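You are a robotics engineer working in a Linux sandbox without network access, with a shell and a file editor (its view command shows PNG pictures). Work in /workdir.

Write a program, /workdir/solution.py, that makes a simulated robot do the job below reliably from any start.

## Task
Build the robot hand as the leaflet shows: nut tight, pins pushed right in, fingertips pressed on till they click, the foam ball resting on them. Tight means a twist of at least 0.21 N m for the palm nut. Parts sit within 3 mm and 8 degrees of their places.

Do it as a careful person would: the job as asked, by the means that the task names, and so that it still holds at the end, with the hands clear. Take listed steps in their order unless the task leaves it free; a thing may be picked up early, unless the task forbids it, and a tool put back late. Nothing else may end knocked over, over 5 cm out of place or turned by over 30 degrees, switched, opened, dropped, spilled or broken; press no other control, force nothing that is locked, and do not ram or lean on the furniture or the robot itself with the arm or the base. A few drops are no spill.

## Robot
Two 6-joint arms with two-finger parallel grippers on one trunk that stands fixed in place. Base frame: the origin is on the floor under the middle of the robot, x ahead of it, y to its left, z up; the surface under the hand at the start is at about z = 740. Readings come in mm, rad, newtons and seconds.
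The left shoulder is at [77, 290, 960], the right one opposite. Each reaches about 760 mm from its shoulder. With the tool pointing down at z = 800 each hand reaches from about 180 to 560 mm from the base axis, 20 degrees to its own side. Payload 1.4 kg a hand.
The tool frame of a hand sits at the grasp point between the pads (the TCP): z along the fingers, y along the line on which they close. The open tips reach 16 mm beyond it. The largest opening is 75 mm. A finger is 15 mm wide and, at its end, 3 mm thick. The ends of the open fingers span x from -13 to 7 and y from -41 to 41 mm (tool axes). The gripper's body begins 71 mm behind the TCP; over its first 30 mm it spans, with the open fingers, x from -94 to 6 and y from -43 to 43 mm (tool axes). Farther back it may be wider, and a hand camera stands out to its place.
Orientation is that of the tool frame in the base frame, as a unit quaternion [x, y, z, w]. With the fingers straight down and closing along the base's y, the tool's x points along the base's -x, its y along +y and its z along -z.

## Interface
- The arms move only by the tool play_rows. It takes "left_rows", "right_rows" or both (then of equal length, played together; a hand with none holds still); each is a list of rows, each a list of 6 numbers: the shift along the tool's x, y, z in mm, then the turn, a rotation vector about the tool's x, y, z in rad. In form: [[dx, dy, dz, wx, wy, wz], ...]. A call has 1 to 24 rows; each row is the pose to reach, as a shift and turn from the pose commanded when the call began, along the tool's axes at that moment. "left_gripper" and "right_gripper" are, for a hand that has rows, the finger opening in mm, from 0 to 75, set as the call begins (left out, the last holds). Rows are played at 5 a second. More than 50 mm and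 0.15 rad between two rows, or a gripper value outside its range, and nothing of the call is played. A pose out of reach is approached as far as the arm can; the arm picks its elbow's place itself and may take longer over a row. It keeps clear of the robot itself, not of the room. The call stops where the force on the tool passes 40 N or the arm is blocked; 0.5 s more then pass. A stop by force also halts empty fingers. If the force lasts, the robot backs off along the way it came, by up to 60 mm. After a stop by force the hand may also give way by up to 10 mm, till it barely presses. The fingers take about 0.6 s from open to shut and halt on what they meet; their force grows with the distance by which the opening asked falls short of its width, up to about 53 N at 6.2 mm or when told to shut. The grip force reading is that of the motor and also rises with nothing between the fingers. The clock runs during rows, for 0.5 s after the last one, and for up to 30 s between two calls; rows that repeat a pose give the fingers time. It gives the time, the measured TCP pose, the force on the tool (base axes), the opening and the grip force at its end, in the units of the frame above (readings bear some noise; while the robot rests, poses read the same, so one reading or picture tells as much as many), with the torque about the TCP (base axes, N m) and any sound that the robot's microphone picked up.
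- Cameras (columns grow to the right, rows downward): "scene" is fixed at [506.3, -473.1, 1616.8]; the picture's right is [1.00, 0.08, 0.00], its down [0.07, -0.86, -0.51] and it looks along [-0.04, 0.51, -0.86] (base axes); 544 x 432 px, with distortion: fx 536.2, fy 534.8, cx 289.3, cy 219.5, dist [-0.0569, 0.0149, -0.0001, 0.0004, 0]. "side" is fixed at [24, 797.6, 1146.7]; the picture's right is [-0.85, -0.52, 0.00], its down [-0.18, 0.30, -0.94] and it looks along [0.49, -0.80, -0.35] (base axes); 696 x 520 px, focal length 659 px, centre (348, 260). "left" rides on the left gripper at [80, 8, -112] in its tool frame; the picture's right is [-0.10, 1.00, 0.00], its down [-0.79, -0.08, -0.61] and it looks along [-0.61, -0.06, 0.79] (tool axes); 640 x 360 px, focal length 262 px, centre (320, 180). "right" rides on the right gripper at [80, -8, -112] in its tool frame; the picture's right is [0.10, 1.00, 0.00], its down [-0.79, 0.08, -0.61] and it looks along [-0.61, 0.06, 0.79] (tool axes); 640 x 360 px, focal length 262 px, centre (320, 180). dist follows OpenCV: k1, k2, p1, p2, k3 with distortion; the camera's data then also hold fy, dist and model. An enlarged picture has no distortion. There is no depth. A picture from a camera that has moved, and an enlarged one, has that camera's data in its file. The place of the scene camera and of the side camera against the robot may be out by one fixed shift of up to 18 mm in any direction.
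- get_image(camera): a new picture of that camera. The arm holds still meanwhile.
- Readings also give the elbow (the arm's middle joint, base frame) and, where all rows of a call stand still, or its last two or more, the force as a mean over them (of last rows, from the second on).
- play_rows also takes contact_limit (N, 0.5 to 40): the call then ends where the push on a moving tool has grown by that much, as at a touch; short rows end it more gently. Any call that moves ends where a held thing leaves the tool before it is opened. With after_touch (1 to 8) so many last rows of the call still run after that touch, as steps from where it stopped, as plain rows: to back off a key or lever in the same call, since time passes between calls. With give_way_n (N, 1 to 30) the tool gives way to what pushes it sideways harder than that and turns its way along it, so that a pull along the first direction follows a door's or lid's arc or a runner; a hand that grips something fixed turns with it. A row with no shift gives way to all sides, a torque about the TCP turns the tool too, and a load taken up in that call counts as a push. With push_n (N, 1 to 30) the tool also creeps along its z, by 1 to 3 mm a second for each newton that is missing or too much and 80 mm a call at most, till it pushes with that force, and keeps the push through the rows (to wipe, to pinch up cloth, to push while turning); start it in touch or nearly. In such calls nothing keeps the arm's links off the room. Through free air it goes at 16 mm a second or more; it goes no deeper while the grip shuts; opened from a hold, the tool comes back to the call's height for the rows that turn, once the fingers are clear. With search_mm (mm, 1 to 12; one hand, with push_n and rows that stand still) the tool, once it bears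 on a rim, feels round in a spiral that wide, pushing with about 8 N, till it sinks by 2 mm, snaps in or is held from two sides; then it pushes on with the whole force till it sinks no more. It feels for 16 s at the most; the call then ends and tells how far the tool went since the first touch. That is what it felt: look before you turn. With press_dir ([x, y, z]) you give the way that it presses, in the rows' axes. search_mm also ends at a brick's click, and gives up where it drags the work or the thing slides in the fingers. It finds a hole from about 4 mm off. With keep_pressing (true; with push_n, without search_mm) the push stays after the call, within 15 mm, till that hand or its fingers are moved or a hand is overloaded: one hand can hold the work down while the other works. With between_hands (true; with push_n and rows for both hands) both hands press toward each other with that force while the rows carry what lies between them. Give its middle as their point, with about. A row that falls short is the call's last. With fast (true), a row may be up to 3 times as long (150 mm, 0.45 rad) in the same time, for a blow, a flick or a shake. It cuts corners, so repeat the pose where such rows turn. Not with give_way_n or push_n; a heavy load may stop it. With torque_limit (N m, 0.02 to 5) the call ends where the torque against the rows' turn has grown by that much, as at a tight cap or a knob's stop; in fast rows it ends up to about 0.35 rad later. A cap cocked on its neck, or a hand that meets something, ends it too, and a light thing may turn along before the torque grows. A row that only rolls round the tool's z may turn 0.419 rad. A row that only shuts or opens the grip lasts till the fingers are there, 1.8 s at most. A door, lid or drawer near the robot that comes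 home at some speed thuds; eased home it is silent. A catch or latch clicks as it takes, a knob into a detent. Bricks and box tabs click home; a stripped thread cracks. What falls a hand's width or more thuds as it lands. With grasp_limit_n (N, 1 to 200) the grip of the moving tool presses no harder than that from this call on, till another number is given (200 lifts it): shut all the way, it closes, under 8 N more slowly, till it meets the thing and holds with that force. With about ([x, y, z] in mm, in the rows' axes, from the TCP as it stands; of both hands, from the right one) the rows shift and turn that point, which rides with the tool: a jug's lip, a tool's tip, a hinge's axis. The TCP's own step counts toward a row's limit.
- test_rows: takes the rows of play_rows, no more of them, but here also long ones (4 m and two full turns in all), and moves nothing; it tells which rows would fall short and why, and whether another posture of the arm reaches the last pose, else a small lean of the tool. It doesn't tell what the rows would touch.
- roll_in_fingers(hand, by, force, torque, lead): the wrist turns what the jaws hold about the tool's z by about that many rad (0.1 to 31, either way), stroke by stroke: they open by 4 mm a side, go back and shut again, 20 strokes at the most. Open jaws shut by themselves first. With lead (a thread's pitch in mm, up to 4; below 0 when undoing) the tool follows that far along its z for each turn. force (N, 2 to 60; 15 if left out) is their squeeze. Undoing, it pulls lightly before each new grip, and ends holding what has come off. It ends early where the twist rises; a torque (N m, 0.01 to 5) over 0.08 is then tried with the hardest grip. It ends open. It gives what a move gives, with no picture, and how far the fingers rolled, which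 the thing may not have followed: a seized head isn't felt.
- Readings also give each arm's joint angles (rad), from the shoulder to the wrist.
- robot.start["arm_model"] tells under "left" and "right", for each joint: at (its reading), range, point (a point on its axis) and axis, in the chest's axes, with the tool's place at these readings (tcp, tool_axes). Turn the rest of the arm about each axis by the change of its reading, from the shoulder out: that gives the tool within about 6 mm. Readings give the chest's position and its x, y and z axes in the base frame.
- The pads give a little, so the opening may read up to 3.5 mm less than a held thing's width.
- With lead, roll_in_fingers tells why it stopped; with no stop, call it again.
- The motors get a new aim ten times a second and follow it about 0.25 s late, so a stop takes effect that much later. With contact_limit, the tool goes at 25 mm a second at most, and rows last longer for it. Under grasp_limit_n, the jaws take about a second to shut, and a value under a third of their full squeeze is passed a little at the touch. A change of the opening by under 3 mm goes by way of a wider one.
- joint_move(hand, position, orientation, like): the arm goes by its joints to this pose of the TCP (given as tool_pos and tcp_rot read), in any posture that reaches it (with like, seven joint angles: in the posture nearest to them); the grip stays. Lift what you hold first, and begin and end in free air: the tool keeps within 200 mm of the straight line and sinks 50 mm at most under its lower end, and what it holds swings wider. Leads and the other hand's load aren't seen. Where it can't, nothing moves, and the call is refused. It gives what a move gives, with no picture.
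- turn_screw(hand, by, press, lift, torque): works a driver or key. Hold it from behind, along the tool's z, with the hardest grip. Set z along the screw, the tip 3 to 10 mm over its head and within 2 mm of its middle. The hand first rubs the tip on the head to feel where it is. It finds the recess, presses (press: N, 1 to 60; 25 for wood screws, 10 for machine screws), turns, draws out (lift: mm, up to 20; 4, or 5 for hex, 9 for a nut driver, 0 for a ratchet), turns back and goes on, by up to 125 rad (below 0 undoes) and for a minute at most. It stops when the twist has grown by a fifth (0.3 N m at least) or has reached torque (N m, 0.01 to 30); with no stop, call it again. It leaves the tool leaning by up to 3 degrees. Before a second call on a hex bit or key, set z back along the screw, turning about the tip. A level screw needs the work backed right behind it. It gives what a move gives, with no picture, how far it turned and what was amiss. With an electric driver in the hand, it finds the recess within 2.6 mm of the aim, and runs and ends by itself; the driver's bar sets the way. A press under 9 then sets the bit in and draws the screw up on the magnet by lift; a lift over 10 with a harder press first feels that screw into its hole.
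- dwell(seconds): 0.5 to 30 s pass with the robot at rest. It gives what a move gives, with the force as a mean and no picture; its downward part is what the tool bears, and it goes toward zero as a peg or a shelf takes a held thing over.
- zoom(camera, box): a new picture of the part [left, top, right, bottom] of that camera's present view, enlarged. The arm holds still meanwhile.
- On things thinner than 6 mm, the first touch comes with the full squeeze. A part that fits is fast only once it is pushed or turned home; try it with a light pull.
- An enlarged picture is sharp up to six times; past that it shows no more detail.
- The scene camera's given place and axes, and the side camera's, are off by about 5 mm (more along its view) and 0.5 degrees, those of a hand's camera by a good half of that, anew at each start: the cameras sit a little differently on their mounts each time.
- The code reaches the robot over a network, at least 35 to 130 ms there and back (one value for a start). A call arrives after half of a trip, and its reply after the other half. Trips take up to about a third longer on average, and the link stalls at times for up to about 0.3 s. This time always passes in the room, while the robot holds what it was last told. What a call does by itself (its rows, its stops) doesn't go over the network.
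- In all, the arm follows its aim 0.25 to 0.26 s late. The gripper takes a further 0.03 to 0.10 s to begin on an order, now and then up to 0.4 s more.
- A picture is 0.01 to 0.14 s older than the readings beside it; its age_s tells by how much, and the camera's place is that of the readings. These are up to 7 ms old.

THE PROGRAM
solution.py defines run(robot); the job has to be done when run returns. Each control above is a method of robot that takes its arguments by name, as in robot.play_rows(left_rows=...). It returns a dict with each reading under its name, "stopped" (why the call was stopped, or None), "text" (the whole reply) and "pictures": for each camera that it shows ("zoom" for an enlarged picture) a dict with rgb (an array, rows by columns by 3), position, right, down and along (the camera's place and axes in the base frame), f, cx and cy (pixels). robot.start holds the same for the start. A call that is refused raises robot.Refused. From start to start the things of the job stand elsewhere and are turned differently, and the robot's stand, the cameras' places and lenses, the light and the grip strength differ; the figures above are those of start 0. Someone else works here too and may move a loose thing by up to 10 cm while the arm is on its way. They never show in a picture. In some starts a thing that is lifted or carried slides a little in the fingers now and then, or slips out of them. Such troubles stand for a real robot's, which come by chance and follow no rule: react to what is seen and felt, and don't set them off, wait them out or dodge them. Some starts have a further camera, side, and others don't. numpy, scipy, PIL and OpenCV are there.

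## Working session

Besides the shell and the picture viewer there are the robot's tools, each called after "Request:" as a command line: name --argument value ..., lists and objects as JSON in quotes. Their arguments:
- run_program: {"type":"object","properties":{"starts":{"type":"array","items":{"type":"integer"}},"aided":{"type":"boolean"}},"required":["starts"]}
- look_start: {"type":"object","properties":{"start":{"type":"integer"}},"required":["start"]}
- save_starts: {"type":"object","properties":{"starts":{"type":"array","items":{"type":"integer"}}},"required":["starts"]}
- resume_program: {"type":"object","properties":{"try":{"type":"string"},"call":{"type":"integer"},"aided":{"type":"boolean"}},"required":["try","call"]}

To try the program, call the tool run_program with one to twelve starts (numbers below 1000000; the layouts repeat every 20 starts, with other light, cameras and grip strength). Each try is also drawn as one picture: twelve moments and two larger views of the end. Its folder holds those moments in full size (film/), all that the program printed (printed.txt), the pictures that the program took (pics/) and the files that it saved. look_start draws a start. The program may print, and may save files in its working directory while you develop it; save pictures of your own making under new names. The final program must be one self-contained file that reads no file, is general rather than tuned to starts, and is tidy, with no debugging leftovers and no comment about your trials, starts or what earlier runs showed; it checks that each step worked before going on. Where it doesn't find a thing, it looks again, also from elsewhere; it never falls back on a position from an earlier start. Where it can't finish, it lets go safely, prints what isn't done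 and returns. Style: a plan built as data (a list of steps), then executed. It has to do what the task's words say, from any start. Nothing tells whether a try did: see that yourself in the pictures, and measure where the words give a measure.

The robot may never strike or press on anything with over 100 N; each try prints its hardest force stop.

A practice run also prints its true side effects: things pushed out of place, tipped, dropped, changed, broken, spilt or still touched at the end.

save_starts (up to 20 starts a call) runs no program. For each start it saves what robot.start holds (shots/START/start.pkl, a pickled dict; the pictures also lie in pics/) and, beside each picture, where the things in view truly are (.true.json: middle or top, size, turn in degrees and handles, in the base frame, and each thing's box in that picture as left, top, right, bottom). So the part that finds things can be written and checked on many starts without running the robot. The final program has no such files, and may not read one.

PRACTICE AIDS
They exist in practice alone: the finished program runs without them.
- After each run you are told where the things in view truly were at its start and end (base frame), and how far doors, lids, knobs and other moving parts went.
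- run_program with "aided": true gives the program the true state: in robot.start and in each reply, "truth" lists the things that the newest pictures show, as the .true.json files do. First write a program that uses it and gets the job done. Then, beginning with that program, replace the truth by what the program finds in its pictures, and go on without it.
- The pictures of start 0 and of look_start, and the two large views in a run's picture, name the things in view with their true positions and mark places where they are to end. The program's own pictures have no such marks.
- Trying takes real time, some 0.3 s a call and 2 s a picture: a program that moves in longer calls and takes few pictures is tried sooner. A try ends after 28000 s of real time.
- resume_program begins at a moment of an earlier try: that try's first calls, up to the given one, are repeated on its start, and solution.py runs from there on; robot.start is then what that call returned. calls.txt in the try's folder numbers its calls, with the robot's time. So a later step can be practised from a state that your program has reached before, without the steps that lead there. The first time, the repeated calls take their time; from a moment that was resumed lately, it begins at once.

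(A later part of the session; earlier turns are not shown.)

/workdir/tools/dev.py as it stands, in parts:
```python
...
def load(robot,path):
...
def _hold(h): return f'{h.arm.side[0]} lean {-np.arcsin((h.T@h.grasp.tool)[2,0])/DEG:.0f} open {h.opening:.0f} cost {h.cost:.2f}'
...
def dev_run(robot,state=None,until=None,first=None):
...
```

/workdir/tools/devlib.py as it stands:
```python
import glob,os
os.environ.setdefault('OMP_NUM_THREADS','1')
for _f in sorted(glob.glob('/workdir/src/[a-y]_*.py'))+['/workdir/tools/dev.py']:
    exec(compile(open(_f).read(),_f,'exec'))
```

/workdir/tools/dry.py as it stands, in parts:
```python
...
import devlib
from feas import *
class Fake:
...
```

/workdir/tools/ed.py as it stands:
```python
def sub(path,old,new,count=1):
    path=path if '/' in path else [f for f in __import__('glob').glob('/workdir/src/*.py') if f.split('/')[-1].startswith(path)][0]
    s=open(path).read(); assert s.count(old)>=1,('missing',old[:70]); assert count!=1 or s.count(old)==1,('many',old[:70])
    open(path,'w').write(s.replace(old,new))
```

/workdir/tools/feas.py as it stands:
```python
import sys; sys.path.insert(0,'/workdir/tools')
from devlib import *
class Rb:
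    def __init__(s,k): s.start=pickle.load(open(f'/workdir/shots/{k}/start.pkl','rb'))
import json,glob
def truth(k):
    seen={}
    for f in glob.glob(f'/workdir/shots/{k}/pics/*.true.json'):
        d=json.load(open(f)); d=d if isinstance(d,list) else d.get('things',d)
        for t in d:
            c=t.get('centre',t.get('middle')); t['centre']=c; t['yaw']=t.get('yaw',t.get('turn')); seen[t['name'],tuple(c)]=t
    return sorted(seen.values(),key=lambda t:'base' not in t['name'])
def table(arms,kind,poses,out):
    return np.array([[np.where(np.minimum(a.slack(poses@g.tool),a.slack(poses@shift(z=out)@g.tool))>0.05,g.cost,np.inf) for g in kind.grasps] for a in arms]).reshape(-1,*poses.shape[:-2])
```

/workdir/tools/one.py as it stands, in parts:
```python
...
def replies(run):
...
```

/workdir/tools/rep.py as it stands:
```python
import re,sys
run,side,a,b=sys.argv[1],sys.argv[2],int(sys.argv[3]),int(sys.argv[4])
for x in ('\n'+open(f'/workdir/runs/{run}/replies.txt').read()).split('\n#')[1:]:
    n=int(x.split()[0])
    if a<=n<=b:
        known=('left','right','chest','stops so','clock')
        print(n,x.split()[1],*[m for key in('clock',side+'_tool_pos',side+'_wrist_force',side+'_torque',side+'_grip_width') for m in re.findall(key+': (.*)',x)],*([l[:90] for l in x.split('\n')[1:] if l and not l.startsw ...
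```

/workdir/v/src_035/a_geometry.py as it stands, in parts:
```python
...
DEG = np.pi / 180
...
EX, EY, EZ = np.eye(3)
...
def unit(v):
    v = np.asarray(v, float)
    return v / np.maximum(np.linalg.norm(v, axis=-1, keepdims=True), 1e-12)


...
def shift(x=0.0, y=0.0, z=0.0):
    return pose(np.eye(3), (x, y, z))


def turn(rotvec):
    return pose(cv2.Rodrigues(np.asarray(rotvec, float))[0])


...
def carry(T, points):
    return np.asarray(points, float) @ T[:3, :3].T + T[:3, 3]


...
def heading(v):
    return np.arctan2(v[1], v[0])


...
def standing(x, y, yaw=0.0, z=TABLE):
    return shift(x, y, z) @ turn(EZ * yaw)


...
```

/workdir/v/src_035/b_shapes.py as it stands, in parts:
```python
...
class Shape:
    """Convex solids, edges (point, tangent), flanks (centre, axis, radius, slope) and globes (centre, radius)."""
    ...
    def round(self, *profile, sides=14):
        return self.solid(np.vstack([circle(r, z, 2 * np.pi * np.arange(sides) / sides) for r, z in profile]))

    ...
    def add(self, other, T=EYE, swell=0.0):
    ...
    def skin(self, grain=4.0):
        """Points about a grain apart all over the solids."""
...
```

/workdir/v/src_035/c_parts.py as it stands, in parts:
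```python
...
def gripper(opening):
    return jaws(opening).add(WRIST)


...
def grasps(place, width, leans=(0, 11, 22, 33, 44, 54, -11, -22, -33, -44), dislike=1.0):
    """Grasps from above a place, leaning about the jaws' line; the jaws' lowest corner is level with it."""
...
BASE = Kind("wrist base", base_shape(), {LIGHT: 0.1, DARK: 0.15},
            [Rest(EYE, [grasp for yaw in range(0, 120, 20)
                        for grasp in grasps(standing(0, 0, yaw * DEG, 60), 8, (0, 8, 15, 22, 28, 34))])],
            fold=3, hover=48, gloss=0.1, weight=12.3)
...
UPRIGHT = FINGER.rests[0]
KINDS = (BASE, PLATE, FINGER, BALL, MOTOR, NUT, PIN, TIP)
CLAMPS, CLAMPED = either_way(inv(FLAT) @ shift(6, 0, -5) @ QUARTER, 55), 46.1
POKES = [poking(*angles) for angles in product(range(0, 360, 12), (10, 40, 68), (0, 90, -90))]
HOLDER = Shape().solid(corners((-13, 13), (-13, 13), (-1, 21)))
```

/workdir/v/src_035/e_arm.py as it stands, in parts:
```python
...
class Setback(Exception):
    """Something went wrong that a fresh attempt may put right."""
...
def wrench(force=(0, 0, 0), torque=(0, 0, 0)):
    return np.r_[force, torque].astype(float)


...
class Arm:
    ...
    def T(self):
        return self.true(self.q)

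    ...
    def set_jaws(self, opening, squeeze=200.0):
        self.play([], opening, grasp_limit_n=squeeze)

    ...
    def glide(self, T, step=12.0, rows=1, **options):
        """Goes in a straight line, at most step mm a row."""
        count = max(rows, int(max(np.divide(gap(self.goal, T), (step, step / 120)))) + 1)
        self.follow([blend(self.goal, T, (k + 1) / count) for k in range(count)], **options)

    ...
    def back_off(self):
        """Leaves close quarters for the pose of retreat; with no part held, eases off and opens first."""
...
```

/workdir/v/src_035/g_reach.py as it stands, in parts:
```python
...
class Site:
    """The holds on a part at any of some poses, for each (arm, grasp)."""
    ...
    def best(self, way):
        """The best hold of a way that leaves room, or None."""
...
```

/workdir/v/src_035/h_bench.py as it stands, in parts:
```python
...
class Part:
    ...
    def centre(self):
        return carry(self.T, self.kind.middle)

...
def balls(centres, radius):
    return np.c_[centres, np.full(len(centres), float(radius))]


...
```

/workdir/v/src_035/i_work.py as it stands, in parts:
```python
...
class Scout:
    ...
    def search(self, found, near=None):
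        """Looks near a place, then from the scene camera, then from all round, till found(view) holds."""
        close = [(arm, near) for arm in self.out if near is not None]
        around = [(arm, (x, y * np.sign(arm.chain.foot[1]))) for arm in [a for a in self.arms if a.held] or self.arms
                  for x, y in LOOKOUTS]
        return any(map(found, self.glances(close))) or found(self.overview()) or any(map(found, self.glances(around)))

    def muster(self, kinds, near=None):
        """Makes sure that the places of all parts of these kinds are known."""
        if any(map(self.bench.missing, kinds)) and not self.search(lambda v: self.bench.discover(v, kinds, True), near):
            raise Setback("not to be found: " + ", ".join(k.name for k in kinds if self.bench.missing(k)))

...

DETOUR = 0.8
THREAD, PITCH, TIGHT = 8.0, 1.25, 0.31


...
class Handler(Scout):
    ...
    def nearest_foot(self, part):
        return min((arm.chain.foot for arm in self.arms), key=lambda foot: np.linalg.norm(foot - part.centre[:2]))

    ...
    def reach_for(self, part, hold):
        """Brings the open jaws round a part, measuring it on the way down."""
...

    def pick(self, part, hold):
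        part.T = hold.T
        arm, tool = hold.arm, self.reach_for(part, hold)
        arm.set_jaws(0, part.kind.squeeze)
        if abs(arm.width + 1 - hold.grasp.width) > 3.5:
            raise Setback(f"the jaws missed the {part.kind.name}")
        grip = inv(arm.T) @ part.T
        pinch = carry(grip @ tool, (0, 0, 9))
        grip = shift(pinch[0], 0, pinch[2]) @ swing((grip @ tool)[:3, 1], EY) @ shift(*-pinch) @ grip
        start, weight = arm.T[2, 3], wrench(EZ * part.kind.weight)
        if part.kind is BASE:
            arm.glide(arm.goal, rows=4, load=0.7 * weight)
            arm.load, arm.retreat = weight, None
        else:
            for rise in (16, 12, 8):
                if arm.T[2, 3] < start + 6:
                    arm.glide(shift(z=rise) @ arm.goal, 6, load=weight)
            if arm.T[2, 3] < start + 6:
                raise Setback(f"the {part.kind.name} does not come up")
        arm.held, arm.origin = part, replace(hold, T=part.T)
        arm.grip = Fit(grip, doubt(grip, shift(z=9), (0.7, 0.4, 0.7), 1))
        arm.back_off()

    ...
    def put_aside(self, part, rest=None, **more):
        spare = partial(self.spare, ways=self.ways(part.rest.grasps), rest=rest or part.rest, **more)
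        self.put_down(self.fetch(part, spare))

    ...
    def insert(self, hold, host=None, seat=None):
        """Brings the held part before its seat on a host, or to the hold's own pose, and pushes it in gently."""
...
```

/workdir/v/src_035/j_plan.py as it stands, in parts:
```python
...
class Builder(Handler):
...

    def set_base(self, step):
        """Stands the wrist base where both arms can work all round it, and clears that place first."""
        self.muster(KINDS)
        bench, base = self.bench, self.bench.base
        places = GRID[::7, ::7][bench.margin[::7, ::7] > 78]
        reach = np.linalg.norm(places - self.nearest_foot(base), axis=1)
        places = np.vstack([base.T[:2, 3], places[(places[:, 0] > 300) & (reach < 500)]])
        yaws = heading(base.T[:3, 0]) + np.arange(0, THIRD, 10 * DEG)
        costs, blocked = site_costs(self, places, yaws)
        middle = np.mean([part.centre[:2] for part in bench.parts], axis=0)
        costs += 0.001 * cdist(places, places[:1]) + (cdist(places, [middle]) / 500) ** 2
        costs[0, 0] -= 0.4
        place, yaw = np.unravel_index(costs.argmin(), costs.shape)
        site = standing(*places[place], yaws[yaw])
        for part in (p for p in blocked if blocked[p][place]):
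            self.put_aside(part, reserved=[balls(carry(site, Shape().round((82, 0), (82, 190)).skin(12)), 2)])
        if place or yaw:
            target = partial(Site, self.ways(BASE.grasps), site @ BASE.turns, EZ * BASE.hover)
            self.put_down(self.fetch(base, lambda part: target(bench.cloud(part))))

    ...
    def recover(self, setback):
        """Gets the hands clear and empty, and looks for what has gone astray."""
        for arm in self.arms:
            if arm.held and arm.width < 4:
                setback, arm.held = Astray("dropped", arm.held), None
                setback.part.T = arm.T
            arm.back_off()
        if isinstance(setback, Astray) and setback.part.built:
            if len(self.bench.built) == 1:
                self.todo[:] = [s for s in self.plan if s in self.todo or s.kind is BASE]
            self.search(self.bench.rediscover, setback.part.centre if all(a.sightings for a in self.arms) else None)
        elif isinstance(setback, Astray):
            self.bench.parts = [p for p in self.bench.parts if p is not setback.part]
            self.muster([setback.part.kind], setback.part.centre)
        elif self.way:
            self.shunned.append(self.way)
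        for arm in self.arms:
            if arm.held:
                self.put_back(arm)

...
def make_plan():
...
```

```bash
cd /workdir && python tools/rep.py 030_start72 left 72 82; grep -v "  fit" runs/030_start72/dev.txt | sed -n 5,40p | cut -c1-150; awk '/^#77 /,/^#78 /' runs/030_start72/replies.txt | cut -c1-250;  python - <<'E'
import sys; sys.path.insert(0,'/workdir/tools')
from devlib import *
f=open('/workdir/runs/030_start72/replies.pkl','rb'); pickle.load(f)
for n in range(1,78): name,k,r=pickle.load(f)
print(np.round(k['left_rows'],2)[::2].tolist(),len(k['left_rows']))
E
```

```text
72 play_rows 118.5 [488.9, 262.7, 824.2] [1.2, -0.4, 1.1] [-0.02, 0.03, -0.02] 28.4
73 play_rows 119.3 [488.4, 262.8, 822.2] [0.4, 0.5, 0.4] [0.02, 0.03, -0.01] 28.4
74 play_rows 120.2 [487.7, 263.6, 821.7] [-0.3, 0.5, 0.4] [-0.04, 0.1, -0.07] 7.6
75 play_rows 121.6 [489.2, 262.8, 823.6] [-3.8, 0.7, -5.4] [-0.09, -0.11, -0.07] 7.6
76 play_rows 126.9 [479.5, -33.9, 968.0] [1.8, -1.7, -12.1] [0.08, 0.08, 0.0] 7.6
77 play_rows 131.8 [254.9, -248.7, 827.2] [-1.4, 0.6, -7.9] [0.07, -0.19, 0.04] 7.6 stopped in row 19 (left hand): the arm was blocked; the commanded pose is now the measured
78 play_rows 137.2 [469.4, -30.1, 945.5] [1.8, -0.9, -11.8] [0.08, 0.14, 0.0] 7.6
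79 play_rows 141.3 [484.2, 275.2, 871.6] [0.1, -0.4, -11.3] [0.01, 0.17, 0.04] 7.6
80 play_rows 142.1 [484.1, 275.0, 871.6] [-0.1, -0.3, -12.3] [0.01, 0.17, 0.01] 7.6
81 zoom
82 play_rows 143.7 [486.3, 277.7, 829.8] [-1.7, -0.3, -12.4] [-0.02, 0.03, 0.02] 7.6
   call 77 play_rows stopped in row 19 (left hand): the arm was blocked; the commanded pose is now the measured one {}
!!! setback the left arm stopped in row 19 (left hand): the arm was blocked; the commanded pose is now the measured one play < sweep < fly < travel < 
  put_down l lean 34 open 28 cost 0.19 at [497. 282.] yaw -30
  pick wrist base l lean 34 open 28 cost 0.18 w=7.6 at [492.1 285.5]
   call 101 play_rows stopped in row 19 (left hand): the arm was blocked; the commanded pose is now the measured one {}
!!! setback the left arm stopped in row 19 (left hand): the arm was blocked; the commanded pose is now the measured one play < sweep < fly < travel < 
  put_down l lean 34 open 28 cost 0.19 at [497. 282.] yaw -30
  pick wrist base l lean 34 open 28 cost 0.21 w=7.6 at [492.  285.9]
   call 126 play_rows stopped in row 17 (left hand): the arm was blocked; the commanded pose is now the measured one {}
!!! setback the left arm stopped in row 17 (left hand): the arm was blocked; the commanded pose is now the measured one play < sweep < fly < travel < 
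  put_down l lean 34 open 28 cost 0.18 at [497. 282.] yaw -60
  pick wrist base l lean -0 open 28 cost 0.00 w=7.6 at [501.1 278.9]
  put_down l lean -0 open 28 cost 0.00 at [392. 198.] yaw -60
!!! setback the wrist base is not where it was sight < reach_for < pick < g < fetch < set_base < work
  pick pin l lean 11 open 38 cost 0.09 w=16.9 at [418.2 -15.2]
  put_down l lean 11 open 38 cost 0.17 at [344.8 -72. ] yaw -30
  pick pin r lean -22 open 38 cost 0.30 w=16.9 at [236.6  70.7]
  put_down r lean -22 open 38 cost 0.20 at [245.   24.1] yaw 90
  pick pin l lean -21 open 38 cost 0.27 w=16.9 at [256.  -26.4]
  put_down l lean -22 open 38 cost 0.24 at [260.1 -75. ] yaw 0
  pick fingertip l lean 11 open 36 cost 0.02 w=14.8 at [442.  76.]
  put_down l lean 11 open 36 cost 0.15 at [539.  93.] yaw -75
  pick fingertip l lean 0 open 36 cost 0.00 w=14.8 at [351.8  36.4]
  put_down l lean -0 open 36 cost 0.10 at [287. -33.] yaw -60
  pick wrist base l lean 0 open 28 cost 0.00 w=7.6 at [470.1 180.1]
  put_down l lean -0 open 28 cost 0.01 at [392.  72.] yaw -17
=== saved after stand the wrist base within reach t=455 cpu=68 287
=== saved after take the arms' bearings there t=522 cpu=75 329
  pick motor l lean 0 open 46 cost 0.00 w=24.8 at [481.9 466.3]
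  press c351 aim 12 True at 3.5 side=[ 0.9  0.7 -0. ] push 2.0 F=[3.0, -2.7, -0.8]
  press c353 aim 0 True at -0.3 side=[ 0.7 -0.3  0. ] push 2.0 F=[0.7, -0.4, 4.2]
  insert l lean -0 open 46 cost 0.12 load=[ 0. -0. -4.] F=[1.4, -1.2, 5.6]
  inspect motor -0.51
=== saved after put the first motor on the wrist base t=572 cpu=84 361
  pick motor r lean 22 open 46 cost 0.08 w=24.8 at [267.2 218.2]
  press c389 aim 12 True at 4.3 side=[-0.6  0.   0. ] push 2.0 F=[0.3, 1.5, -0.6]
#77 play_rows clock: 131.8
left_tool_pos: [254.9, -248.7, 827.2]
left_tcp_rot: [0.572, 0.785, -0.149, 0.187]
left_wrist_force: [-1.4, 0.6, -7.9]
left_torque: [0.07, -0.19, 0.04]
left_grip_width: 7.6
left_gripper_force: 59.6
left_joint angles: [1.222, 1.127, 0.0, 0.735, 0.798, 1.532, -0.03]
left_elbow: [149.0, 57.1, 1073.2]
right_tool_pos: [90.3, -557.4, 1035.8]
right_tcp_rot: [0.621, 0.748, -0.15, 0.178]
right_wrist_force: [0.0, -0.5, -0.2]
right_torque: [0.01, -0.03, 0.01]
right_grip_width: 74.9
right_gripper_force: 0.0
right_joint angles: [-1.459, -0.291, 0.0, 1.874, 1.091, 1.543, -0.068]
right_elbow: [54.0, -243.9, 1213.0]
left joints allow a turn about the tool's z of: [2.094, -2.094]
chest position: [-0.1, -0.1, 960.1]
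chest axes: [[1.0, 0.0, 0.0], [0.0, 1.0, 0.0001], [0.0, -0.0001, 1.0]]
stops so far: 1
stopped in row 19 (left hand): the arm was blocked; the commanded pose is now the measured one
#78 play_rows clock: 137.2
[[-4.89, -24.04, 4.53, 0.04, -0.01, 0.02], [-12.43, -73.6, 10.91, 0.11, -0.02, 0.07], [-16.8, -123.16, 13.5, 0.18, -0.04, 0.12], [-18.17, -173.35, 12.41, 0.25, -0.05, 0.16], [-16.59, -222.94, 7.71, 0.32, -0.07, 0.2], [-12.15, -272.01, -0.55, 0.39, -0.08, 0.24], [-4.97, -319.93, -12.21, 0.46, -0.1, 0.28], [26.72, -341.63, 1.7, 0.48, -0.01, 0.31], [64.25, -344.24, 30.43, 0.47, 0.06, 0.33], [75.07, -344.65, 38.0, 0.47, 0.08, 0.33]] 19
```

```bash
cd /workdir && grep -l "does not see the wrist base\|wrist base is not where" runs/0[23]*/dev.txt; grep -h "!!! setback.*not where it was" runs/02[89]*/dev.txt runs/03*/dev.txt | sed 's/ sight.*//;s/ locate.*//' | sort | uniq -c; grep -n "pick wrist base" -A3 runs/034_start85/dev.txt | cut -c1-150; n=$(grep "wrist base s=" runs/034_start85/dev.txt | awk '{print $3}' | uniq | tr '\n' ' '); echo $n
```

```text
runs/024_start32/dev.txt
runs/024_start42/dev.txt
runs/025_start37/dev.txt
runs/025_start46/dev.txt
runs/028_start44/dev.txt
runs/028_start52/dev.txt
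runs/030_start72/dev.txt
runs/030_start79/dev.txt
      8 !!! setback the finger is not where it was
      1 !!! setback the fingertip is not where it was
      4 !!! setback the motor is not where it was
      1 !!! setback the palm plate is not where it was
      4 !!! setback the pin is not where it was
      1 !!! setback the wrist base is not where it was
54:  pick wrist base r lean 34 open 28 cost 0.18 w=7.5 at [570.1 -18.4]
55-  fit 49 c111 t=176 r wrist base* s=0.72 n=925 d=[-0.   0.   0.4] r=[-0.1 -0.  -0.1] z=44.8 tilt=[0.9 0.9]
56-  fit 50 c111 t=176 r wrist base* s=0.72 n=925 d=[-0.   0.   0.4] r=[-0.1 -0.  -0.1] z=44.8 tilt=[0.9 0.9]
57-  put_down r lean 34 open 28 cost 0.18 at [350.   9.] yaw -45
c28 c31 c34 c37 c40 c43 c46 c53 c56 c59 c62 c65 c68 c71 c101 c104 c121 c124 c127 c130 c133 c136 c143 c146 c149 c152 c155 c158 c176 c180 c197
```

View /workdir/runs/035_start203/film.png

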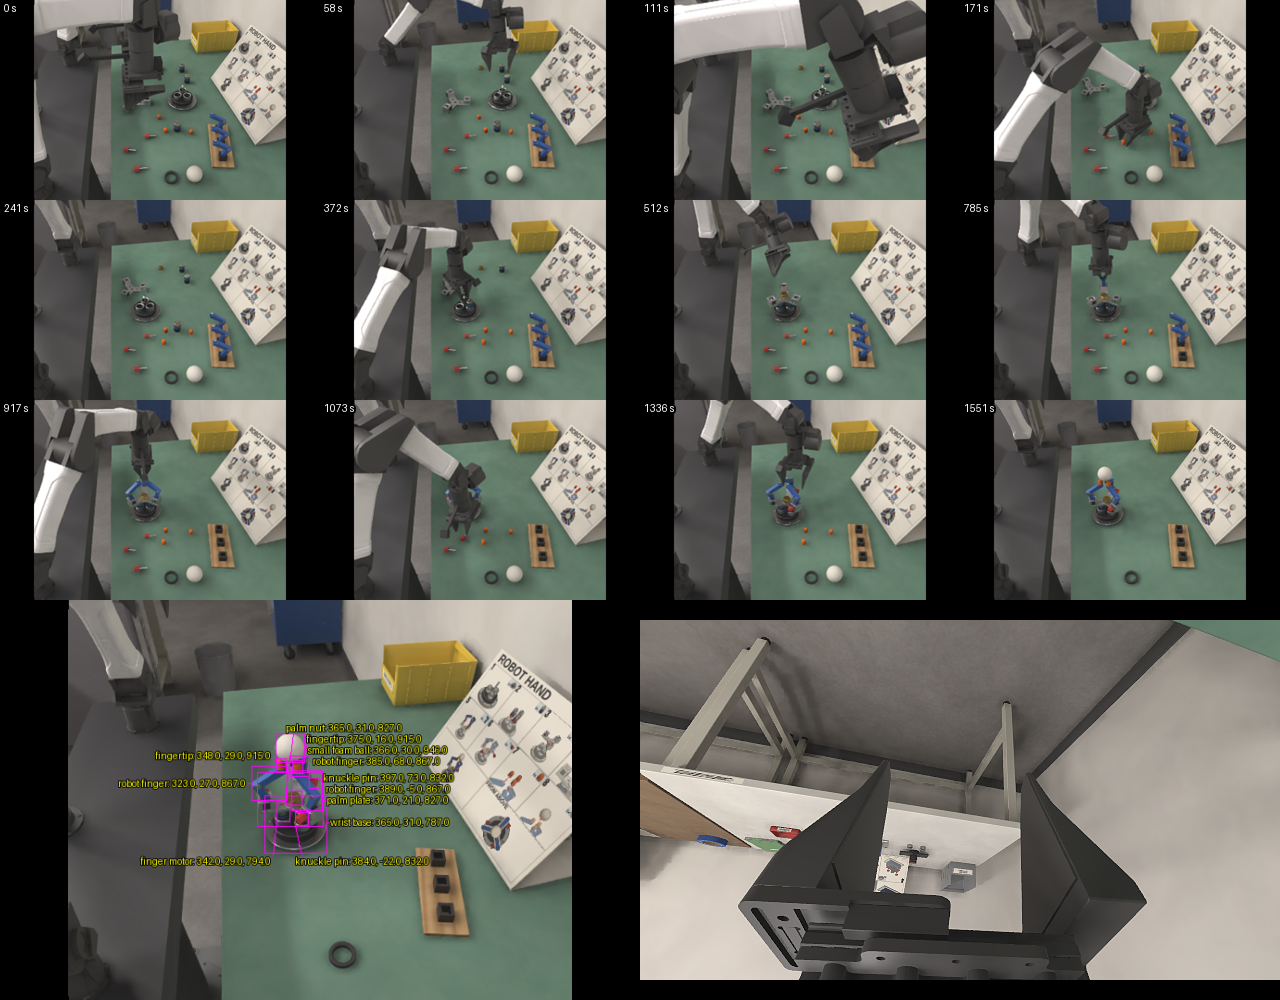

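```bash
cd /workdir && ls runs/035_start203/pics | wc -l; ls runs/035_start203/pics | tail -130 | grep png | tr '\n' ' '; awk '$1>815 && $1<960 {printf "%s:%s%s ", $1, substr($4,1,1), ($5?"!":"")}' runs/035_start203/calls.txt; cat tools/mont.py; grep -c "finger is not where" runs/02[89]*/dev.txt runs/03*/dev.txt | grep -v ":0"
```

```text
450
689_zoom.png 693_zoom.png 695_zoom.png 705_zoom.png 715_zoom.png 717_zoom.png 726_zoom.png 727_zoom.png 730_zoom.png 731_zoom.png 741_zoom.png 749_zoom.png 756_zoom.png 759_zoom.png 772_zoom.png 775_zoom.png 782_zoom.png 795_zoom.png 798_zoom.png 806_zoom.png 807_zoom.png 811_zoom.png 812_zoom.png 820_zoom.png 821_zoom.png 825_zoom.png 826_zoom.png 839_zoom.png 847_zoom.png 853_zoom.png 855_zoom.png 865_zoom.png 867_zoom.png 877_zoom.png 890_zoom.png 895_zoom.png 904_zoom.png 905_zoom.png 906_zoom.png 910_zoom.png 911_zoom.png 912_zoom.png 913_zoom.png 914_zoom.png 915_zoom.png 916_zoom.png 917_zoom.png 918_zoom.png 919_zoom.png 920_zoom.png 921_zoom.png 922_zoom.png 926_zoom.png 934_zoom.png 936_zoom.png 946_zoom.png 947_zoom.png 951_zoom.png 952_zoom.png 964_zoom.png 971_zoom.png 975_zoom.png 979_zoom.png 990_zoom.png 993_zoom.png 816:p 817:p 818:p 819:p 820:p 821:z 822:p 823:p 824:p 825:p 826:p 827:p 828:p 829:p 830:p 831:p 832:p 833:p 834:z 835:p 836:p 837:p 838:p 839:z 840:p 841:p 842:p 843:p 844:p 845:p 846:p 847:p 848:z 849:z 850:z 851:p 852:p 853:p 854:z 855:z 856:z 857:z 858:z 859:z 860:z 861:z 862:z 863:z 864:z 865:z 866:z 867:p 868:p 869:z 870:p 871:p 872:p 873:p 874:p 875:p 876:p 877:z 878:p 879:z 880:p 881:p 882:p 883:p 884:p 885:p 886:p 887:p 888:p 889:z 890:z 891:p 892:p 893:p 894:z 895:z 896:p 897:p 898:p 899:p 900:p 901:p 902:p 903:p 904:p 905:p 906:p 907:z 908:p 909:p 910:p 911:p 912:p 913:p 914:z 915:p 916:p 917:p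 918:z 919:p 920:p 921:z 922:p 923:p 924:p 925:p 926:p 927:p 928:p 929:p 930:p 931:p 932:z 933:p 934:p 935:z 936:p 937:p 938:p 939:p 940:p 941:p 942:z 943:z 944:p 945:p 946:z 947:z 948:p 949:p 950:p 951:p 952:p 953:p 954:p 955:p 956:p 957:p 958:p 959:p import sys
from PIL import Image
def mont(files,out,cols=2,scale=1.0):
    ims=[f if isinstance(f,Image.Image) else Image.open(f).convert('RGB') for f in files]
    if scale!=1: ims=[i.resize((int(i.width*scale),int(i.height*scale)),Image.LANCZOS) for i in ims]
    w=max(i.width for i in ims);h=max(i.height for i in ims)
    rows=(len(ims)+cols-1)//cols
    M=Image.new('RGB',(w*cols,h*rows))
    for k,i in enumerate(ims): M.paste(i,((k%cols)*w,(k//cols)*h))
    M.save(out)
if __name__=='__main__':
    mont(sys.argv[4:],sys.argv[1],int(sys.argv[2]),float(sys.argv[3]))
runs/029_start55/dev.txt:1
runs/029_start66/dev.txt:6
runs/030_start73/dev.txt:1
```

```bash
cd /workdir && python tools/mont.py v/m203.png 2 1.0 runs/035_start203/pics/{904,905,906,947}_zoom.png && grep -h "wrist base+" runs/034*/dev.txt runs/030*/dev.txt runs/029*/dev.txt | awk '{split($8,a,"="); split($9,b,"="); if (a[2]<0.47) print a[2], b[2], $7}' | sort -n | head -24 | tr '\n' ';'; grep -h "wrist base+" runs/034*/dev.txt runs/030*/dev.txt runs/029*/dev.txt | wc -l
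```

```text
0.00 0 base+8;0.00 0 base+8;0.00 0 base+8;1004
```

View /workdir/v/m203.png

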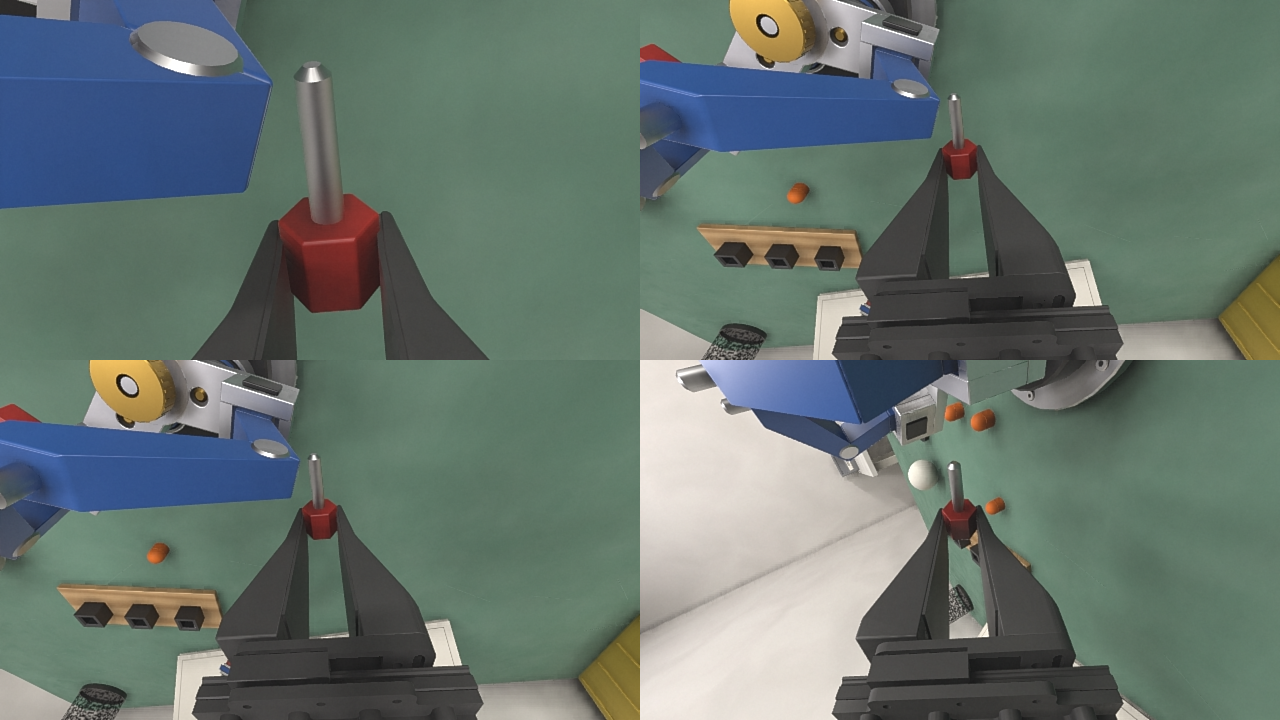

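```bash
cd /workdir && python - <<'E'
import sys; sys.path.insert(0,'tools')
from ed import sub
sub('c_', """POKES = [""", """TOWS = [grasp for yaw in range(0, 360, 15) for grasp in grasps(standing(0, 0, yaw * DEG, 62), 8, (34, 44, 54))]
POKES = [""")
sub('i_', """DETOUR = 0.8
""", """DETOUR = 0.8
LIFTING_REACH = 560.0
""")
sub('i_', '''    def pick(self, part, hold):
        part.T = hold.T
        arm, tool = hold.arm, self.reach_for(part, hold)
        arm.set_jaws(0, part.kind.squeeze)
        if abs(arm.width + 1 - hold.grasp.width) > 3.5:
            raise Setback(f"the jaws missed the {part.kind.name}")
        grip =''', '''    def seize(self, part, hold):
        """Shuts the jaws on a part; gives the tool's pose in the part's frame."""
        part.T = hold.T
        tool = self.reach_for(part, hold)
        hold.arm.set_jaws(0, part.kind.squeeze)
        if abs(hold.arm.width + 1 - hold.grasp.width) > 3.5:
            raise Setback(f"the jaws missed the {part.kind.name}")
        return tool

    def lanes(self, base):
        """The ways to slide the wrist base in: the cost, the hold, the poses on the way and the parts in the way."""
        loose = [p for p in self.bench.parts if not p.built]
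        for arm, swerve in product(self.arms, np.radians((0, 20, -20, 40, -40))):
            inward = np.r_[arm.chain.foot - base.centre[:2], 0]
            move = carry(turn(EZ * swerve), inward - (LIFTING_REACH - 40) * unit(inward)) / np.cos(swerve)
            poses = np.array([shift(*move * share) @ base.T for share in np.linspace(0, 1, 5)])
            clear = {p: cdist(poses[1:, :2, 3], carry(p.T, p.kind.skin)[:, :2]).min() for p in loose}
            if all(clear[p] > 100 for p in loose if p.rest is UPRIGHT):
                blockers = [p for p in loose if clear[p] < 75]
                ways, cloud = [way for way in self.ways(TOWS) if way[0] is arm], self.bench.cloud(base, *blockers)
                sites = [Site(ways, T[None], EZ * BASE.hover, cloud) for T in poses[::2]]
                cost, way = min((sum(site.cost(way) for site in sites), way) for way in range(len(ways)))
                if np.isfinite(cost):
                    yield cost + 0.01 * np.linalg.norm(move) + 0.5 * len(blockers), sites[0].best(way), poses, blockers

    def tow(self, base, hold, poses, blockers):
        """Clears a lane and slides the wrist base along it by its post, bearing some of its weight."""
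        arm, move = hold.arm, (poses[-1] - poses[0])[:3, 3]
        swept = Shape().add(BASE.shape).add(gripper(hold.opening), hold.grasp.tool).skin(12)
        for part in blockers:
            self.put_aside(part, reserved=[balls(carry(T, swept), 2) for T in poses])
        self.seize(base, hold)
        start, arm.retreat = arm.T, shift(*move) @ arm.retreat
        arm.glide(arm.goal, rows=4, load=wrench(0.35 * BASE.weight * (EZ + unit(move))))
        arm.glide(shift(*move) @ arm.goal, 5)
        base.T = shift(*(arm.T - start)[:2, 3]) @ base.T
        arm.back_off()

    def pick(self, part, hold):
        arm, tool = hold.arm, self.seize(part, hold)
        grip =''')
sub('j_', '''    def set_base(self, step):
        """Stands the wrist base where both arms can work all round it, and clears that place first."""
        self.muster(KINDS)
        bench, base = self.bench, self.bench.base
''', '''    def bring_in(self, base):
        """Slides the wrist base nearer if it stands where it is too heavy for an arm to lift."""
        if np.linalg.norm(self.nearest_foot(base) - base.centre[:2]) > LIFTING_REACH:
            lane = min(self.lanes(base), key=lambda option: option[0], default=None)
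            if lane:
                self.tow(base, *lane[1:])

    def set_base(self, step):
        """Stands the wrist base where both arms can work all round it, and clears that place first."""
        self.muster(KINDS)
        bench, base = self.bench, self.bench.base
        self.bring_in(base)
''')
sub('j_', '''            self.search(self.bench.rediscover, setback.part.centre if all(a.sightings for a in self.arms) else None)
        elif isinstance(setback, Astray):
''', '''            self.search(self.bench.rediscover, setback.part.centre if all(a.sightings for a in self.arms) else None)
        if isinstance(setback, Astray) and not setback.part.built:
''')
E
cat > tools/lanes.py <<'E'
import sys; sys.path.insert(0,'/workdir/tools')
from feas import *
g=np.random.default_rng(0)
for k in map(int,sys.argv[1:]):
    w=Builder(Rb(k),make_plan())
    for ang in range(-90,91,30):
      for d in (100,):
        w.bench=pickle.load(open(f'/workdir/v/bench_{k}.pkl','rb')); base=w.bench.base
        out=unit(base.centre[:2]-w.nearest_foot(base))
        base.T=shift(*carry(turn(EZ*ang*DEG),np.r_[out*d,0]))@standing(*base.centre[:2],heading(base.T[:3,0]))
        r=np.linalg.norm(base.centre[:2]-w.nearest_foot(base))
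        c=w.bench.cloud(base); gapd=(np.linalg.norm(c[:,:2]-base.centre[:2],axis=1)).min()
        if r<LIFTING_REACH or gapd<64: continue
        t=time.time(); L=sorted(w.lanes(base),key=lambda l:l[0])
        s=''
        if L:
            cost,h,poses,bl=L[0]; s=f'{cost:.2f} {_hold(h)} to {poses[-1,:2,3].round()} r {np.linalg.norm(poses[-1,:2,3]-h.arm.chain.foot):.0f} {[p.kind.name for p in bl]}'
        print(k,ang,base.centre[:2].round(),f'r {r:.0f} gap {gapd:.0f} lanes {len(L)}',s,f'{time.time()-t:.1f}s',flush=True)
E
sed -i 's/^from feas import \*/from feas import *\nfrom devlib import _hold/' tools/lanes.py; python tools/lanes.py 5 0 17 3 10 11 13 15
```

```text
5 -90 [ 621. -103.] r 594 gap 93 lanes 3 3.19 l lean 54 open 28 cost 0.47 to [519.  47.] r 524 [] 1.1s
5 -60 [658. -67.] r 642 gap 94 lanes 2 2.68 r lean 44 open 28 cost 0.29 to [529. -70.] r 522 ['fingertip'] 2.4s
5 -30 [672. -17.] r 674 gap 82 lanes 8 2.88 r lean 54 open 28 cost 0.45 to [532. -82.] r 520 [] 2.8s
5 0 [660.  33.] r 657 gap 104 lanes 8 2.42 l lean 44 open 28 cost 0.46 to [535.  88.] r 520 [] 3.0s
5 30 [624.  70.] r 609 gap 100 lanes 9 1.46 l lean 34 open 28 cost 0.22 to [541. 104.] r 520 [] 3.8s
0 -30 [615. -14.] r 624 gap 65 lanes 7 2.42 l lean 44 open 28 cost 0.30 to [561. 130.] r 529 [] 3.6s
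17 -60 [607. -47.] r 603 gap 97 lanes 3 2.16 l lean 44 open 28 cost 0.29 to [499.  22.] r 520 [] 1.7s
17 -30 [618.   4.] r 632 gap 86 lanes 7 2.01 l lean 44 open 28 cost 0.30 to [519.  56.] r 520 [] 4.2s
3 -30 [587.   8.] r 603 gap 100 lanes 5 1.36 l lean 34 open 28 cost 0.18 to [515.  48.] r 520 [] 3.0s
3 0 [620.  48.] r 614 gap 108 lanes 7 1.73 l lean 34 open 28 cost 0.43 to [534.  87.] r 520 [] 3.6s
3 30 [628.  99.] r 603 gap 98 lanes 8 1.36 l lean 34 open 28 cost 0.18 to [550. 127.] r 520 [] 4.1s
10 -30 [582.  -4.] r 600 gap 87 lanes 2 1.43 l lean 34 open 28 cost 0.18 to [524.  64.] r 521 [] 1.4s
10 60 [607. 135.] r 572 gap 74 lanes 5 1.05 l lean 34 open 28 cost 0.18 to [558. 150.] r 520 [] 5.1s
11 0 [600. -14.] r 611 gap 104 lanes 5 1.81 r lean 34 open 28 cost 0.27 to [484.  11.] r 526 [] 3.1s
11 30 [614.  36.] r 613 gap 90 lanes 7 1.68 l lean 34 open 28 cost 0.39 to [529.  76.] r 520 [] 4.5s
13 -30 [574.  27.] r 582 gap 72 lanes 0  0.0s
15 0 [605.  76.] r 589 gap 74 lanes 7 1.22 l lean 34 open 28 cost 0.18 to [541. 102.] r 520 [] 3.5s
15 30 [612. 127.] r 578 gap 68 lanes 8 1.15 l lean 34 open 28 cost 0.18 to [550. 124.] r 520 [] 3.9s
```

```bash
cd /workdir && python - <<'E'
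import sys; sys.path.insert(0,'tools')
from ed import sub
sub('i_', '''            clear = {p: cdist(poses[1:, :2, 3], carry(p.T, p.kind.skin)[:, :2]).min() for p in loose}
            if all(clear[p] > 100 for p in loose if p.rest is UPRIGHT):
                blockers = [p for p in loose if clear[p] < 75]
''', '''            apart = {p: cdist(poses[:, :2, 3], carry(p.T, p.kind.skin)[:, :2]).min(1) for p in loose}
            blockers = [p for p in loose if apart[p].min() < min(apart[p][0], 100 if p.rest is UPRIGHT else 75)]
            if not any(p.rest is UPRIGHT for p in blockers):
''')
E
python tools/lanes.py 13 5 | head -3
cat > solution.py <<'E'
import sys; sys.path.insert(0,'/workdir/tools')
from devlib import *
def run(robot):
    saved=pickle.load(open('/workdir/shots/205/start.pkl','rb'))
    pics={c:robot.get_image(camera=c)['pictures'][c] for c in ('left','right','scene')}
    print(sorted(robot.start))
    start={**saved,**robot.start,'pictures':pics}
    class R:
        Refused=robot.Refused
        def __getattr__(s,n): return start if n=='start' else getattr(robot,n)
    dev_run(R(),until='bearings there')
E
```

```text
13 -30 [574.  27.] r 582 gap 72 lanes 2 1.18 l lean 34 open 28 cost 0.18 to [530.  76.] r 520 [] 1.2s
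5 -90 [ 621. -103.] r 594 gap 93 lanes 3 3.19 l lean 54 open 28 cost 0.47 to [519.  47.] r 524 [] 0.9s
5 -60 [658. -67.] r 642 gap 94 lanes 2 2.68 r lean 44 open 28 cost 0.29 to [529. -70.] r 522 ['fingertip'] 2.2sTraceback (most recent call last):
  File "/workdir/tools/lanes.py", line 19, in <module>
    print(k,ang,base.centre[:2].round(),f'r {r:.0f} gap {gapd:.0f} lanes {len(L)}',s,f'{time.time()-t:.1f}s',flush=True)
    ~~~~~^^^^^^^^^^^^^^^^^^^^^^^^^^^^^^^^^^^^^^^^^^^^^^^^^^^^^^^^^^^^^^^^^^^^^^^^^^^^^^^^^^^^^^^^^^^^^^^^^^^^^^^^^^^^^^^
BrokenPipeError: [Errno 32] Broken pipe
Exception ignored on flushing sys.stdout:
BrokenPipeError: [Errno 32] Broken pipe
```

Request:
save_starts --starts '[205]'

```text
shots/205: start.pkl, pics/000_scene.true.json, pics/000_right.true.json, pics/000_left.true.json, pics/000_side.true.json
```

Request:
resume_program --try "035_start205" --call 145

```text
start 205: the program ran to its end; ended at 517 s after 202 calls; force stops 0; side effects: none; picture: runs/037_start205/film.png
truly, at the start (base frame, mm): wrist base middle [571.0, -15.0, 787.0], turned -55.0 degrees; palm plate middle [376.0, 198.0, 755.0], turned 140.0 degrees; finger motor middle [648.0, 182.0, 764.0], turned 172.0 degrees; robot finger middle [544.0, -192.0, 795.0], turned 9.0 degrees; knuckle pin middle [368.0, 2.0, 748.0], turned -89.0 degrees; finger motor middle [594.0, 189.0, 764.0], turned -28.0 degrees; robot finger middle [553.0, -252.0, 795.0], turned 9.0 degrees; knuckle pin middle [350.0, -141.0, 748.0], turned -69.0 degrees; finger motor middle [668.0, 287.0, 764.0], turned -87.0 degrees; robot finger middle [562.0, -311.0, 795.0], turned 9.0 degrees; knuckle pin middle [436.0, -241.0, 748.0], turned -115.0 degrees; small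 foam ball middle [343.0, -316.0, 766.0], turned -123.0 degrees; fingertip middle [449.0, -54.0, 750.0], turned -179.0 degrees; fingertip middle [444.0, -108.0, 750.0], turned -64.0 degrees; fingertip middle [384.0, -208.0, 750.0], turned -90.0 degrees; palm nut middle [453.0, 447.0, 747.0], turned -150.0 degrees
truly, at the end (base frame, mm): wrist base middle [348.0, 4.0, 787.0], turned -13.0 degrees; palm plate middle [376.0, 198.0, 755.0], turned 140.0 degrees; finger motor middle [648.0, 182.0, 764.0], turned 172.0 degrees; robot finger middle [544.0, -192.0, 795.0], turned 9.0 degrees; knuckle pin middle [454.0, 114.0, 748.0], turned -120.0 degrees; finger motor middle [594.0, 189.0, 764.0], turned -28.0 degrees; robot finger middle [553.0, -252.0, 795.0], turned 9.0 degrees; knuckle pin middle [350.0, -141.0, 748.0], turned -69.0 degrees; finger motor middle [668.0, 287.0, 764.0], turned -87.0 degrees; robot finger middle [562.0, -311.0, 795.0], turned 9.0 degrees; knuckle pin middle [436.0, -241.0, 748.0], turned -115.0 degrees; small foam ball middle [343.0, -316.0, 766.0], turned -123.0 degrees; fingertip middle [503.0, 73.0, 750.0], turned 167.0 degrees; fingertip middle [444.0, -108.0, 750.0], turned -64.0 degrees; fingertip middle [384.0, -208.0, 750.0], turned -90.0 degrees; palm nut middle [453.0, 447.0, 747.0], turned -150.0 degrees
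['arm_model', 'chest axes', 'chest position', 'clock', "left joints allow a turn about the tool's z of", 'left_elbow', 'left_grip_width', 'left_gripper_force', 'left_joint angles', 'left_tcp_rot', 'left_tool_pos', 'left_torque', 'left_wrist_force', 'pictures', 'right_elbow', 'right_grip_width', 'right_gripper_force', 'right_joint angles', 'right_tcp_rot', 'right_tool_pos', 'right_torque', 'right_wrist_force', 'stopped', 'text']
```

```bash
cd /workdir && grep -v "  fit" runs/037_start205/dev.txt | cut -c1-150; awk '/count the parts/,/pick/' runs/037_start205/dev.txt | cut -c1-140 | head -12; n=$(grep "count the parts" runs/037_start205/dev.txt | awk '{print $NF}'); python tools/rep.py 037_start205 right $n $((n+22)); grep -B8 "pick wrist" runs/037_start205/dev.txt | cut -c1-140
```

```text
=== saved after look over the table t=237 cpu=18 23
=== saved after take the arms' bearings t=321 cpu=22 66
=== saved after count the parts t=321 cpu=22 66
  pick fingertip r lean 0 open 36 cost 0.00 w=14.4 at [447.3 -55.1]
  put_down r lean -0 open 36 cost 0.11 at [371.  30.] yaw 45
  pick fingertip l lean -0 open 36 cost 0.00 w=14.8 at [372.4  30.5]
  put_down l lean -0 open 36 cost 0.16 at [497.  72.] yaw -90
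  pick wrist base r lean 22 open 28 cost 0.08 w=7.8 at [522.5 -47.6]
  put_down r lean 22 open 28 cost 0.08 at [350.   9.] yaw -44
=== saved after stand the wrist base within reach t=451 cpu=34 157
=== saved after take the arms' bearings there t=517 cpu=39 199
=== saved after count the parts t=321 cpu=22 66
  fit 37 c70 t=333 r fingertip s=0.89 n=66 d=[0.3 1.5 1.1] r=[ 0.1 -0.4 -0.1] z=1.0 tilt=[-0.6 -0.2]
  fit 38 c73 t=335 r fingertip s=0.91 n=65 d=[-0.5  0.   0.3] r=[ 0.1 -0.2 -0.1] z=1.3 tilt=[-0.7 -0.3]
  pick fingertip r lean 0 open 36 cost 0.00 w=14.4 at [447.3 -55.1]
66 zoom
67 play_rows 327.3 [601.0, -76.3, 923.6] [-4.0, -1.9, -1.8] [0.03, -0.01, 0.0] 35.9
68 play_rows 331.8 [453.0, -56.2, 811.9] [1.9, 1.1, -0.3] [0.0, 0.0, 0.03] 35.9
69 play_rows 332.6 [453.0, -56.5, 811.6] [0.4, -0.9, 0.0] [0.02, 0.01, 0.03] 35.9
70 zoom
71 play_rows 333.9 [454.3, -54.2, 786.4] [3.4, 1.4, 0.1] [-0.01, 0.01, -0.01] 35.9
72 play_rows 334.6 [449.9, -56.6, 778.0] [0.9, 0.2, -0.8] [0.0, -0.03, 0.02] 35.9
73 zoom
74 play_rows 335.7 [450.3, -54.7, 762.7] [-0.4, 0.3, 0.6] [0.01, 0.02, 0.01] 35.9
75 play_rows 336.4 [450.1, -54.8, 761.6] [0.5, -0.3, 1.1] [0.04, -0.04, 0.02] 35.9
76 play_rows 337.4 [449.3, -55.4, 760.5] [-0.1, -1.0, 0.3] [-0.02, 0.01, 0.0] 14.4
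77 play_rows 338.6 [445.8, -57.3, 768.8] [-0.3, 0.7, 0.0] [0.02, 0.01, 0.01] 14.4
78 play_rows 339.8 [445.5, -57.0, 798.0] [-2.1, -1.4, 0.3] [0.0, -0.02, -0.01] 14.4
79 play_rows 342.2 [379.0, 26.8, 811.6] [3.3, 1.8, 1.2] [-0.08, 0.02, 0.01] 14.4
80 play_rows 342.9 [378.6, 26.7, 811.2] [-0.6, -0.3, 0.3] [0.01, 0.03, 0.0] 14.4
81 zoom
82 play_rows 344.5 [378.1, 27.2, 775.4] [2.4, 2.9, -0.2] [0.0, 0.02, 0.02] 14.4
83 play_rows 345.2 [374.9, 27.2, 768.6] [-2.8, -3.3, -0.2] [-0.02, -0.02, 0.01] 14.4
84 play_rows 346.8 [376.1, 28.5, 762.4] [-0.2, -0.3, 1.3] [0.02, -0.04, 0.04] 14.4
85 play_rows 348.0 [377.5, 27.9, 763.1] [-0.2, 1.3, -0.1] [-0.01, 0.01, -0.03] 14.4
86 play_rows 348.9 [377.8, 28.3, 764.9] [-1.2, -0.2, 0.0] [0.01, 0.01, 0.01] 35.5
87 play_rows 350.3 [376.1, 24.9, 804.1] [-0.9, -0.4, -1.2] [-0.01, -0.01, -0.03] 35.5
88 play_rows 351.3 [376.4, 25.4, 805.4] [0.6, 0.5, 0.1] [0.02, 0.02, -0.01] 27.8
  fit 43 c111 t=394 l fingertip s=0.90 n=64 d=[ 1.7 -0.7  0.4] r=[-0.4 -0.5 -0.1] z=0.4 tilt=[-0.5  0.4]
  fit 44 c114 t=396 l fingertip s=0.90 n=64 d=[-0.9 -1.3  0.7] r=[-0.4 -0.1  1.2] z=1.1 tilt=[-0.6  0.8]
  pick fingertip l lean -0 open 36 cost 0.00 w=14.8 at [372.4  30.5]
  fit 45 c124 t=406 l fingertip* s=0.90 n=41 d=[0.2 0.3 0.2] r=[ 0.3  2.  -0. ] z=48.3 tilt=[1.6 0.1]
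  fit 46 c124 t=406 l fingertip* s=0.91 n=41 d=[0.2 0.7 0.7] r=[ 0.1  2.1 -0. ] z=48.8 tilt=[1.7 0.4]
  put_down l lean -0 open 36 cost 0.16 at [497.  72.] yaw -90
  fit 47 c138 t=431 r wrist base s=0.80 n=986 d=[ 1.7 -2.5  2.6] r=[-0.  -0.1 -2.8] z=0.3 tilt=[-0.1 -0. ]
  fit 48 c141 t=433 r wrist base s=0.77 n=1076 d=[-0.3 -0.1  0.5] r=[-0.1 -0.2 -0. ] z=0.7 tilt=[-0.3  0. ]
  pick wrist base r lean 22 open 28 cost 0.08 w=7.8 at [522.5 -47.6]
```

```bash
cd /workdir && python tools/rep.py 037_start205 right 88 105; grep "fit 4[12] " runs/037_start205/dev.txt; ls runs/037_start205/film; python tools/mont.py v/m205.png 2 0.66 runs/037_start205/fit/04{1,2,7,8}.jpg
```

```text
88 play_rows 351.3 [376.4, 25.4, 805.4] [0.6, 0.5, 0.1] [0.02, 0.02, -0.01] 27.8
89 play_rows 355.0 [662.5, -36.8, 869.2] [-1.3, -0.7, 0.6] [-0.01, 0.02, 0.0] 27.8
90 play_rows 355.7 [662.4, -36.8, 868.8] [0.0, -0.6, 0.4] [-0.03, 0.05, -0.01] 27.8
91 zoom
92 play_rows 357.2 [661.5, -36.3, 835.6] [-1.7, -1.0, 0.8] [-0.03, 0.01, -0.03] 27.8
93 play_rows 357.9 [661.3, -36.8, 829.0] [-3.0, -1.6, -0.2] [0.02, 0.01, 0.0] 27.8
94 zoom
95 play_rows 359.0 [659.5, -34.9, 809.9] [-3.7, -0.7, 0.9] [0.01, -0.04, 0.04] 27.8
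96 play_rows 359.8 [660.3, -37.1, 810.0] [-0.2, -0.5, 0.0] [0.02, -0.01, 0.01] 27.8
97 play_rows 360.6 [659.7, -37.0, 808.2] [-1.4, -0.1, 0.9] [0.01, -0.03, -0.05] 27.8
98 play_rows 361.5 [659.9, -35.9, 807.0] [-0.9, -1.0, -0.4] [0.11, -0.05, 0.21] 7.8
99 play_rows 362.9 [658.6, -32.9, 808.1] [1.4, 0.0, -3.0] [0.14, -0.17, 0.07] 7.8
100 play_rows 366.5 [590.3, -43.4, 807.6] [6.1, 1.4, -4.4] [-0.01, 0.17, 0.06] 7.8
101 play_rows 369.9 [523.1, -48.4, 806.6] [6.6, 1.1, -2.8] [0.03, 0.1, -0.06] 7.8
102 play_rows 371.1 [524.2, -50.1, 805.9] [0.0, 0.2, -0.9] [0.17, -0.1, -0.09] 7.8
103 play_rows 372.0 [524.8, -49.5, 806.5] [0.4, -0.3, -0.4] [0.0, -0.01, -0.01] 27.8
104 play_rows 373.6 [518.2, -50.6, 853.0] [-0.2, -0.5, -0.3] [0.04, 0.0, 0.0] 27.8
105 play_rows 381.3 [477.1, -370.0, 1036.9] [3.7, -0.2, 1.8] [-0.02, -0.01, -0.02] 27.8
  fit 41 c91 t=356 r wrist base s=0.73 n=312 d=[ 0.6 -0.4 -2. ] r=[0.4 0.1 0.1] z=-2.0 tilt=[ 0.1 -0.4]
  fit 42 c94 t=358 r wrist base s=0.70 n=589 d=[-0.4 -0.7 -0.3] r=[-0.3  0.  -0.2] z=-2.3 tilt=[ 0.1 -0. ]
00_0s.png
01_40s.png
02_63s.png
03_90s.png
04_112s.png
05_144s.png
06_171s.png
07_227s.png
08_288s.png
09_357s.png
10_423s.png
11_517s.png
```

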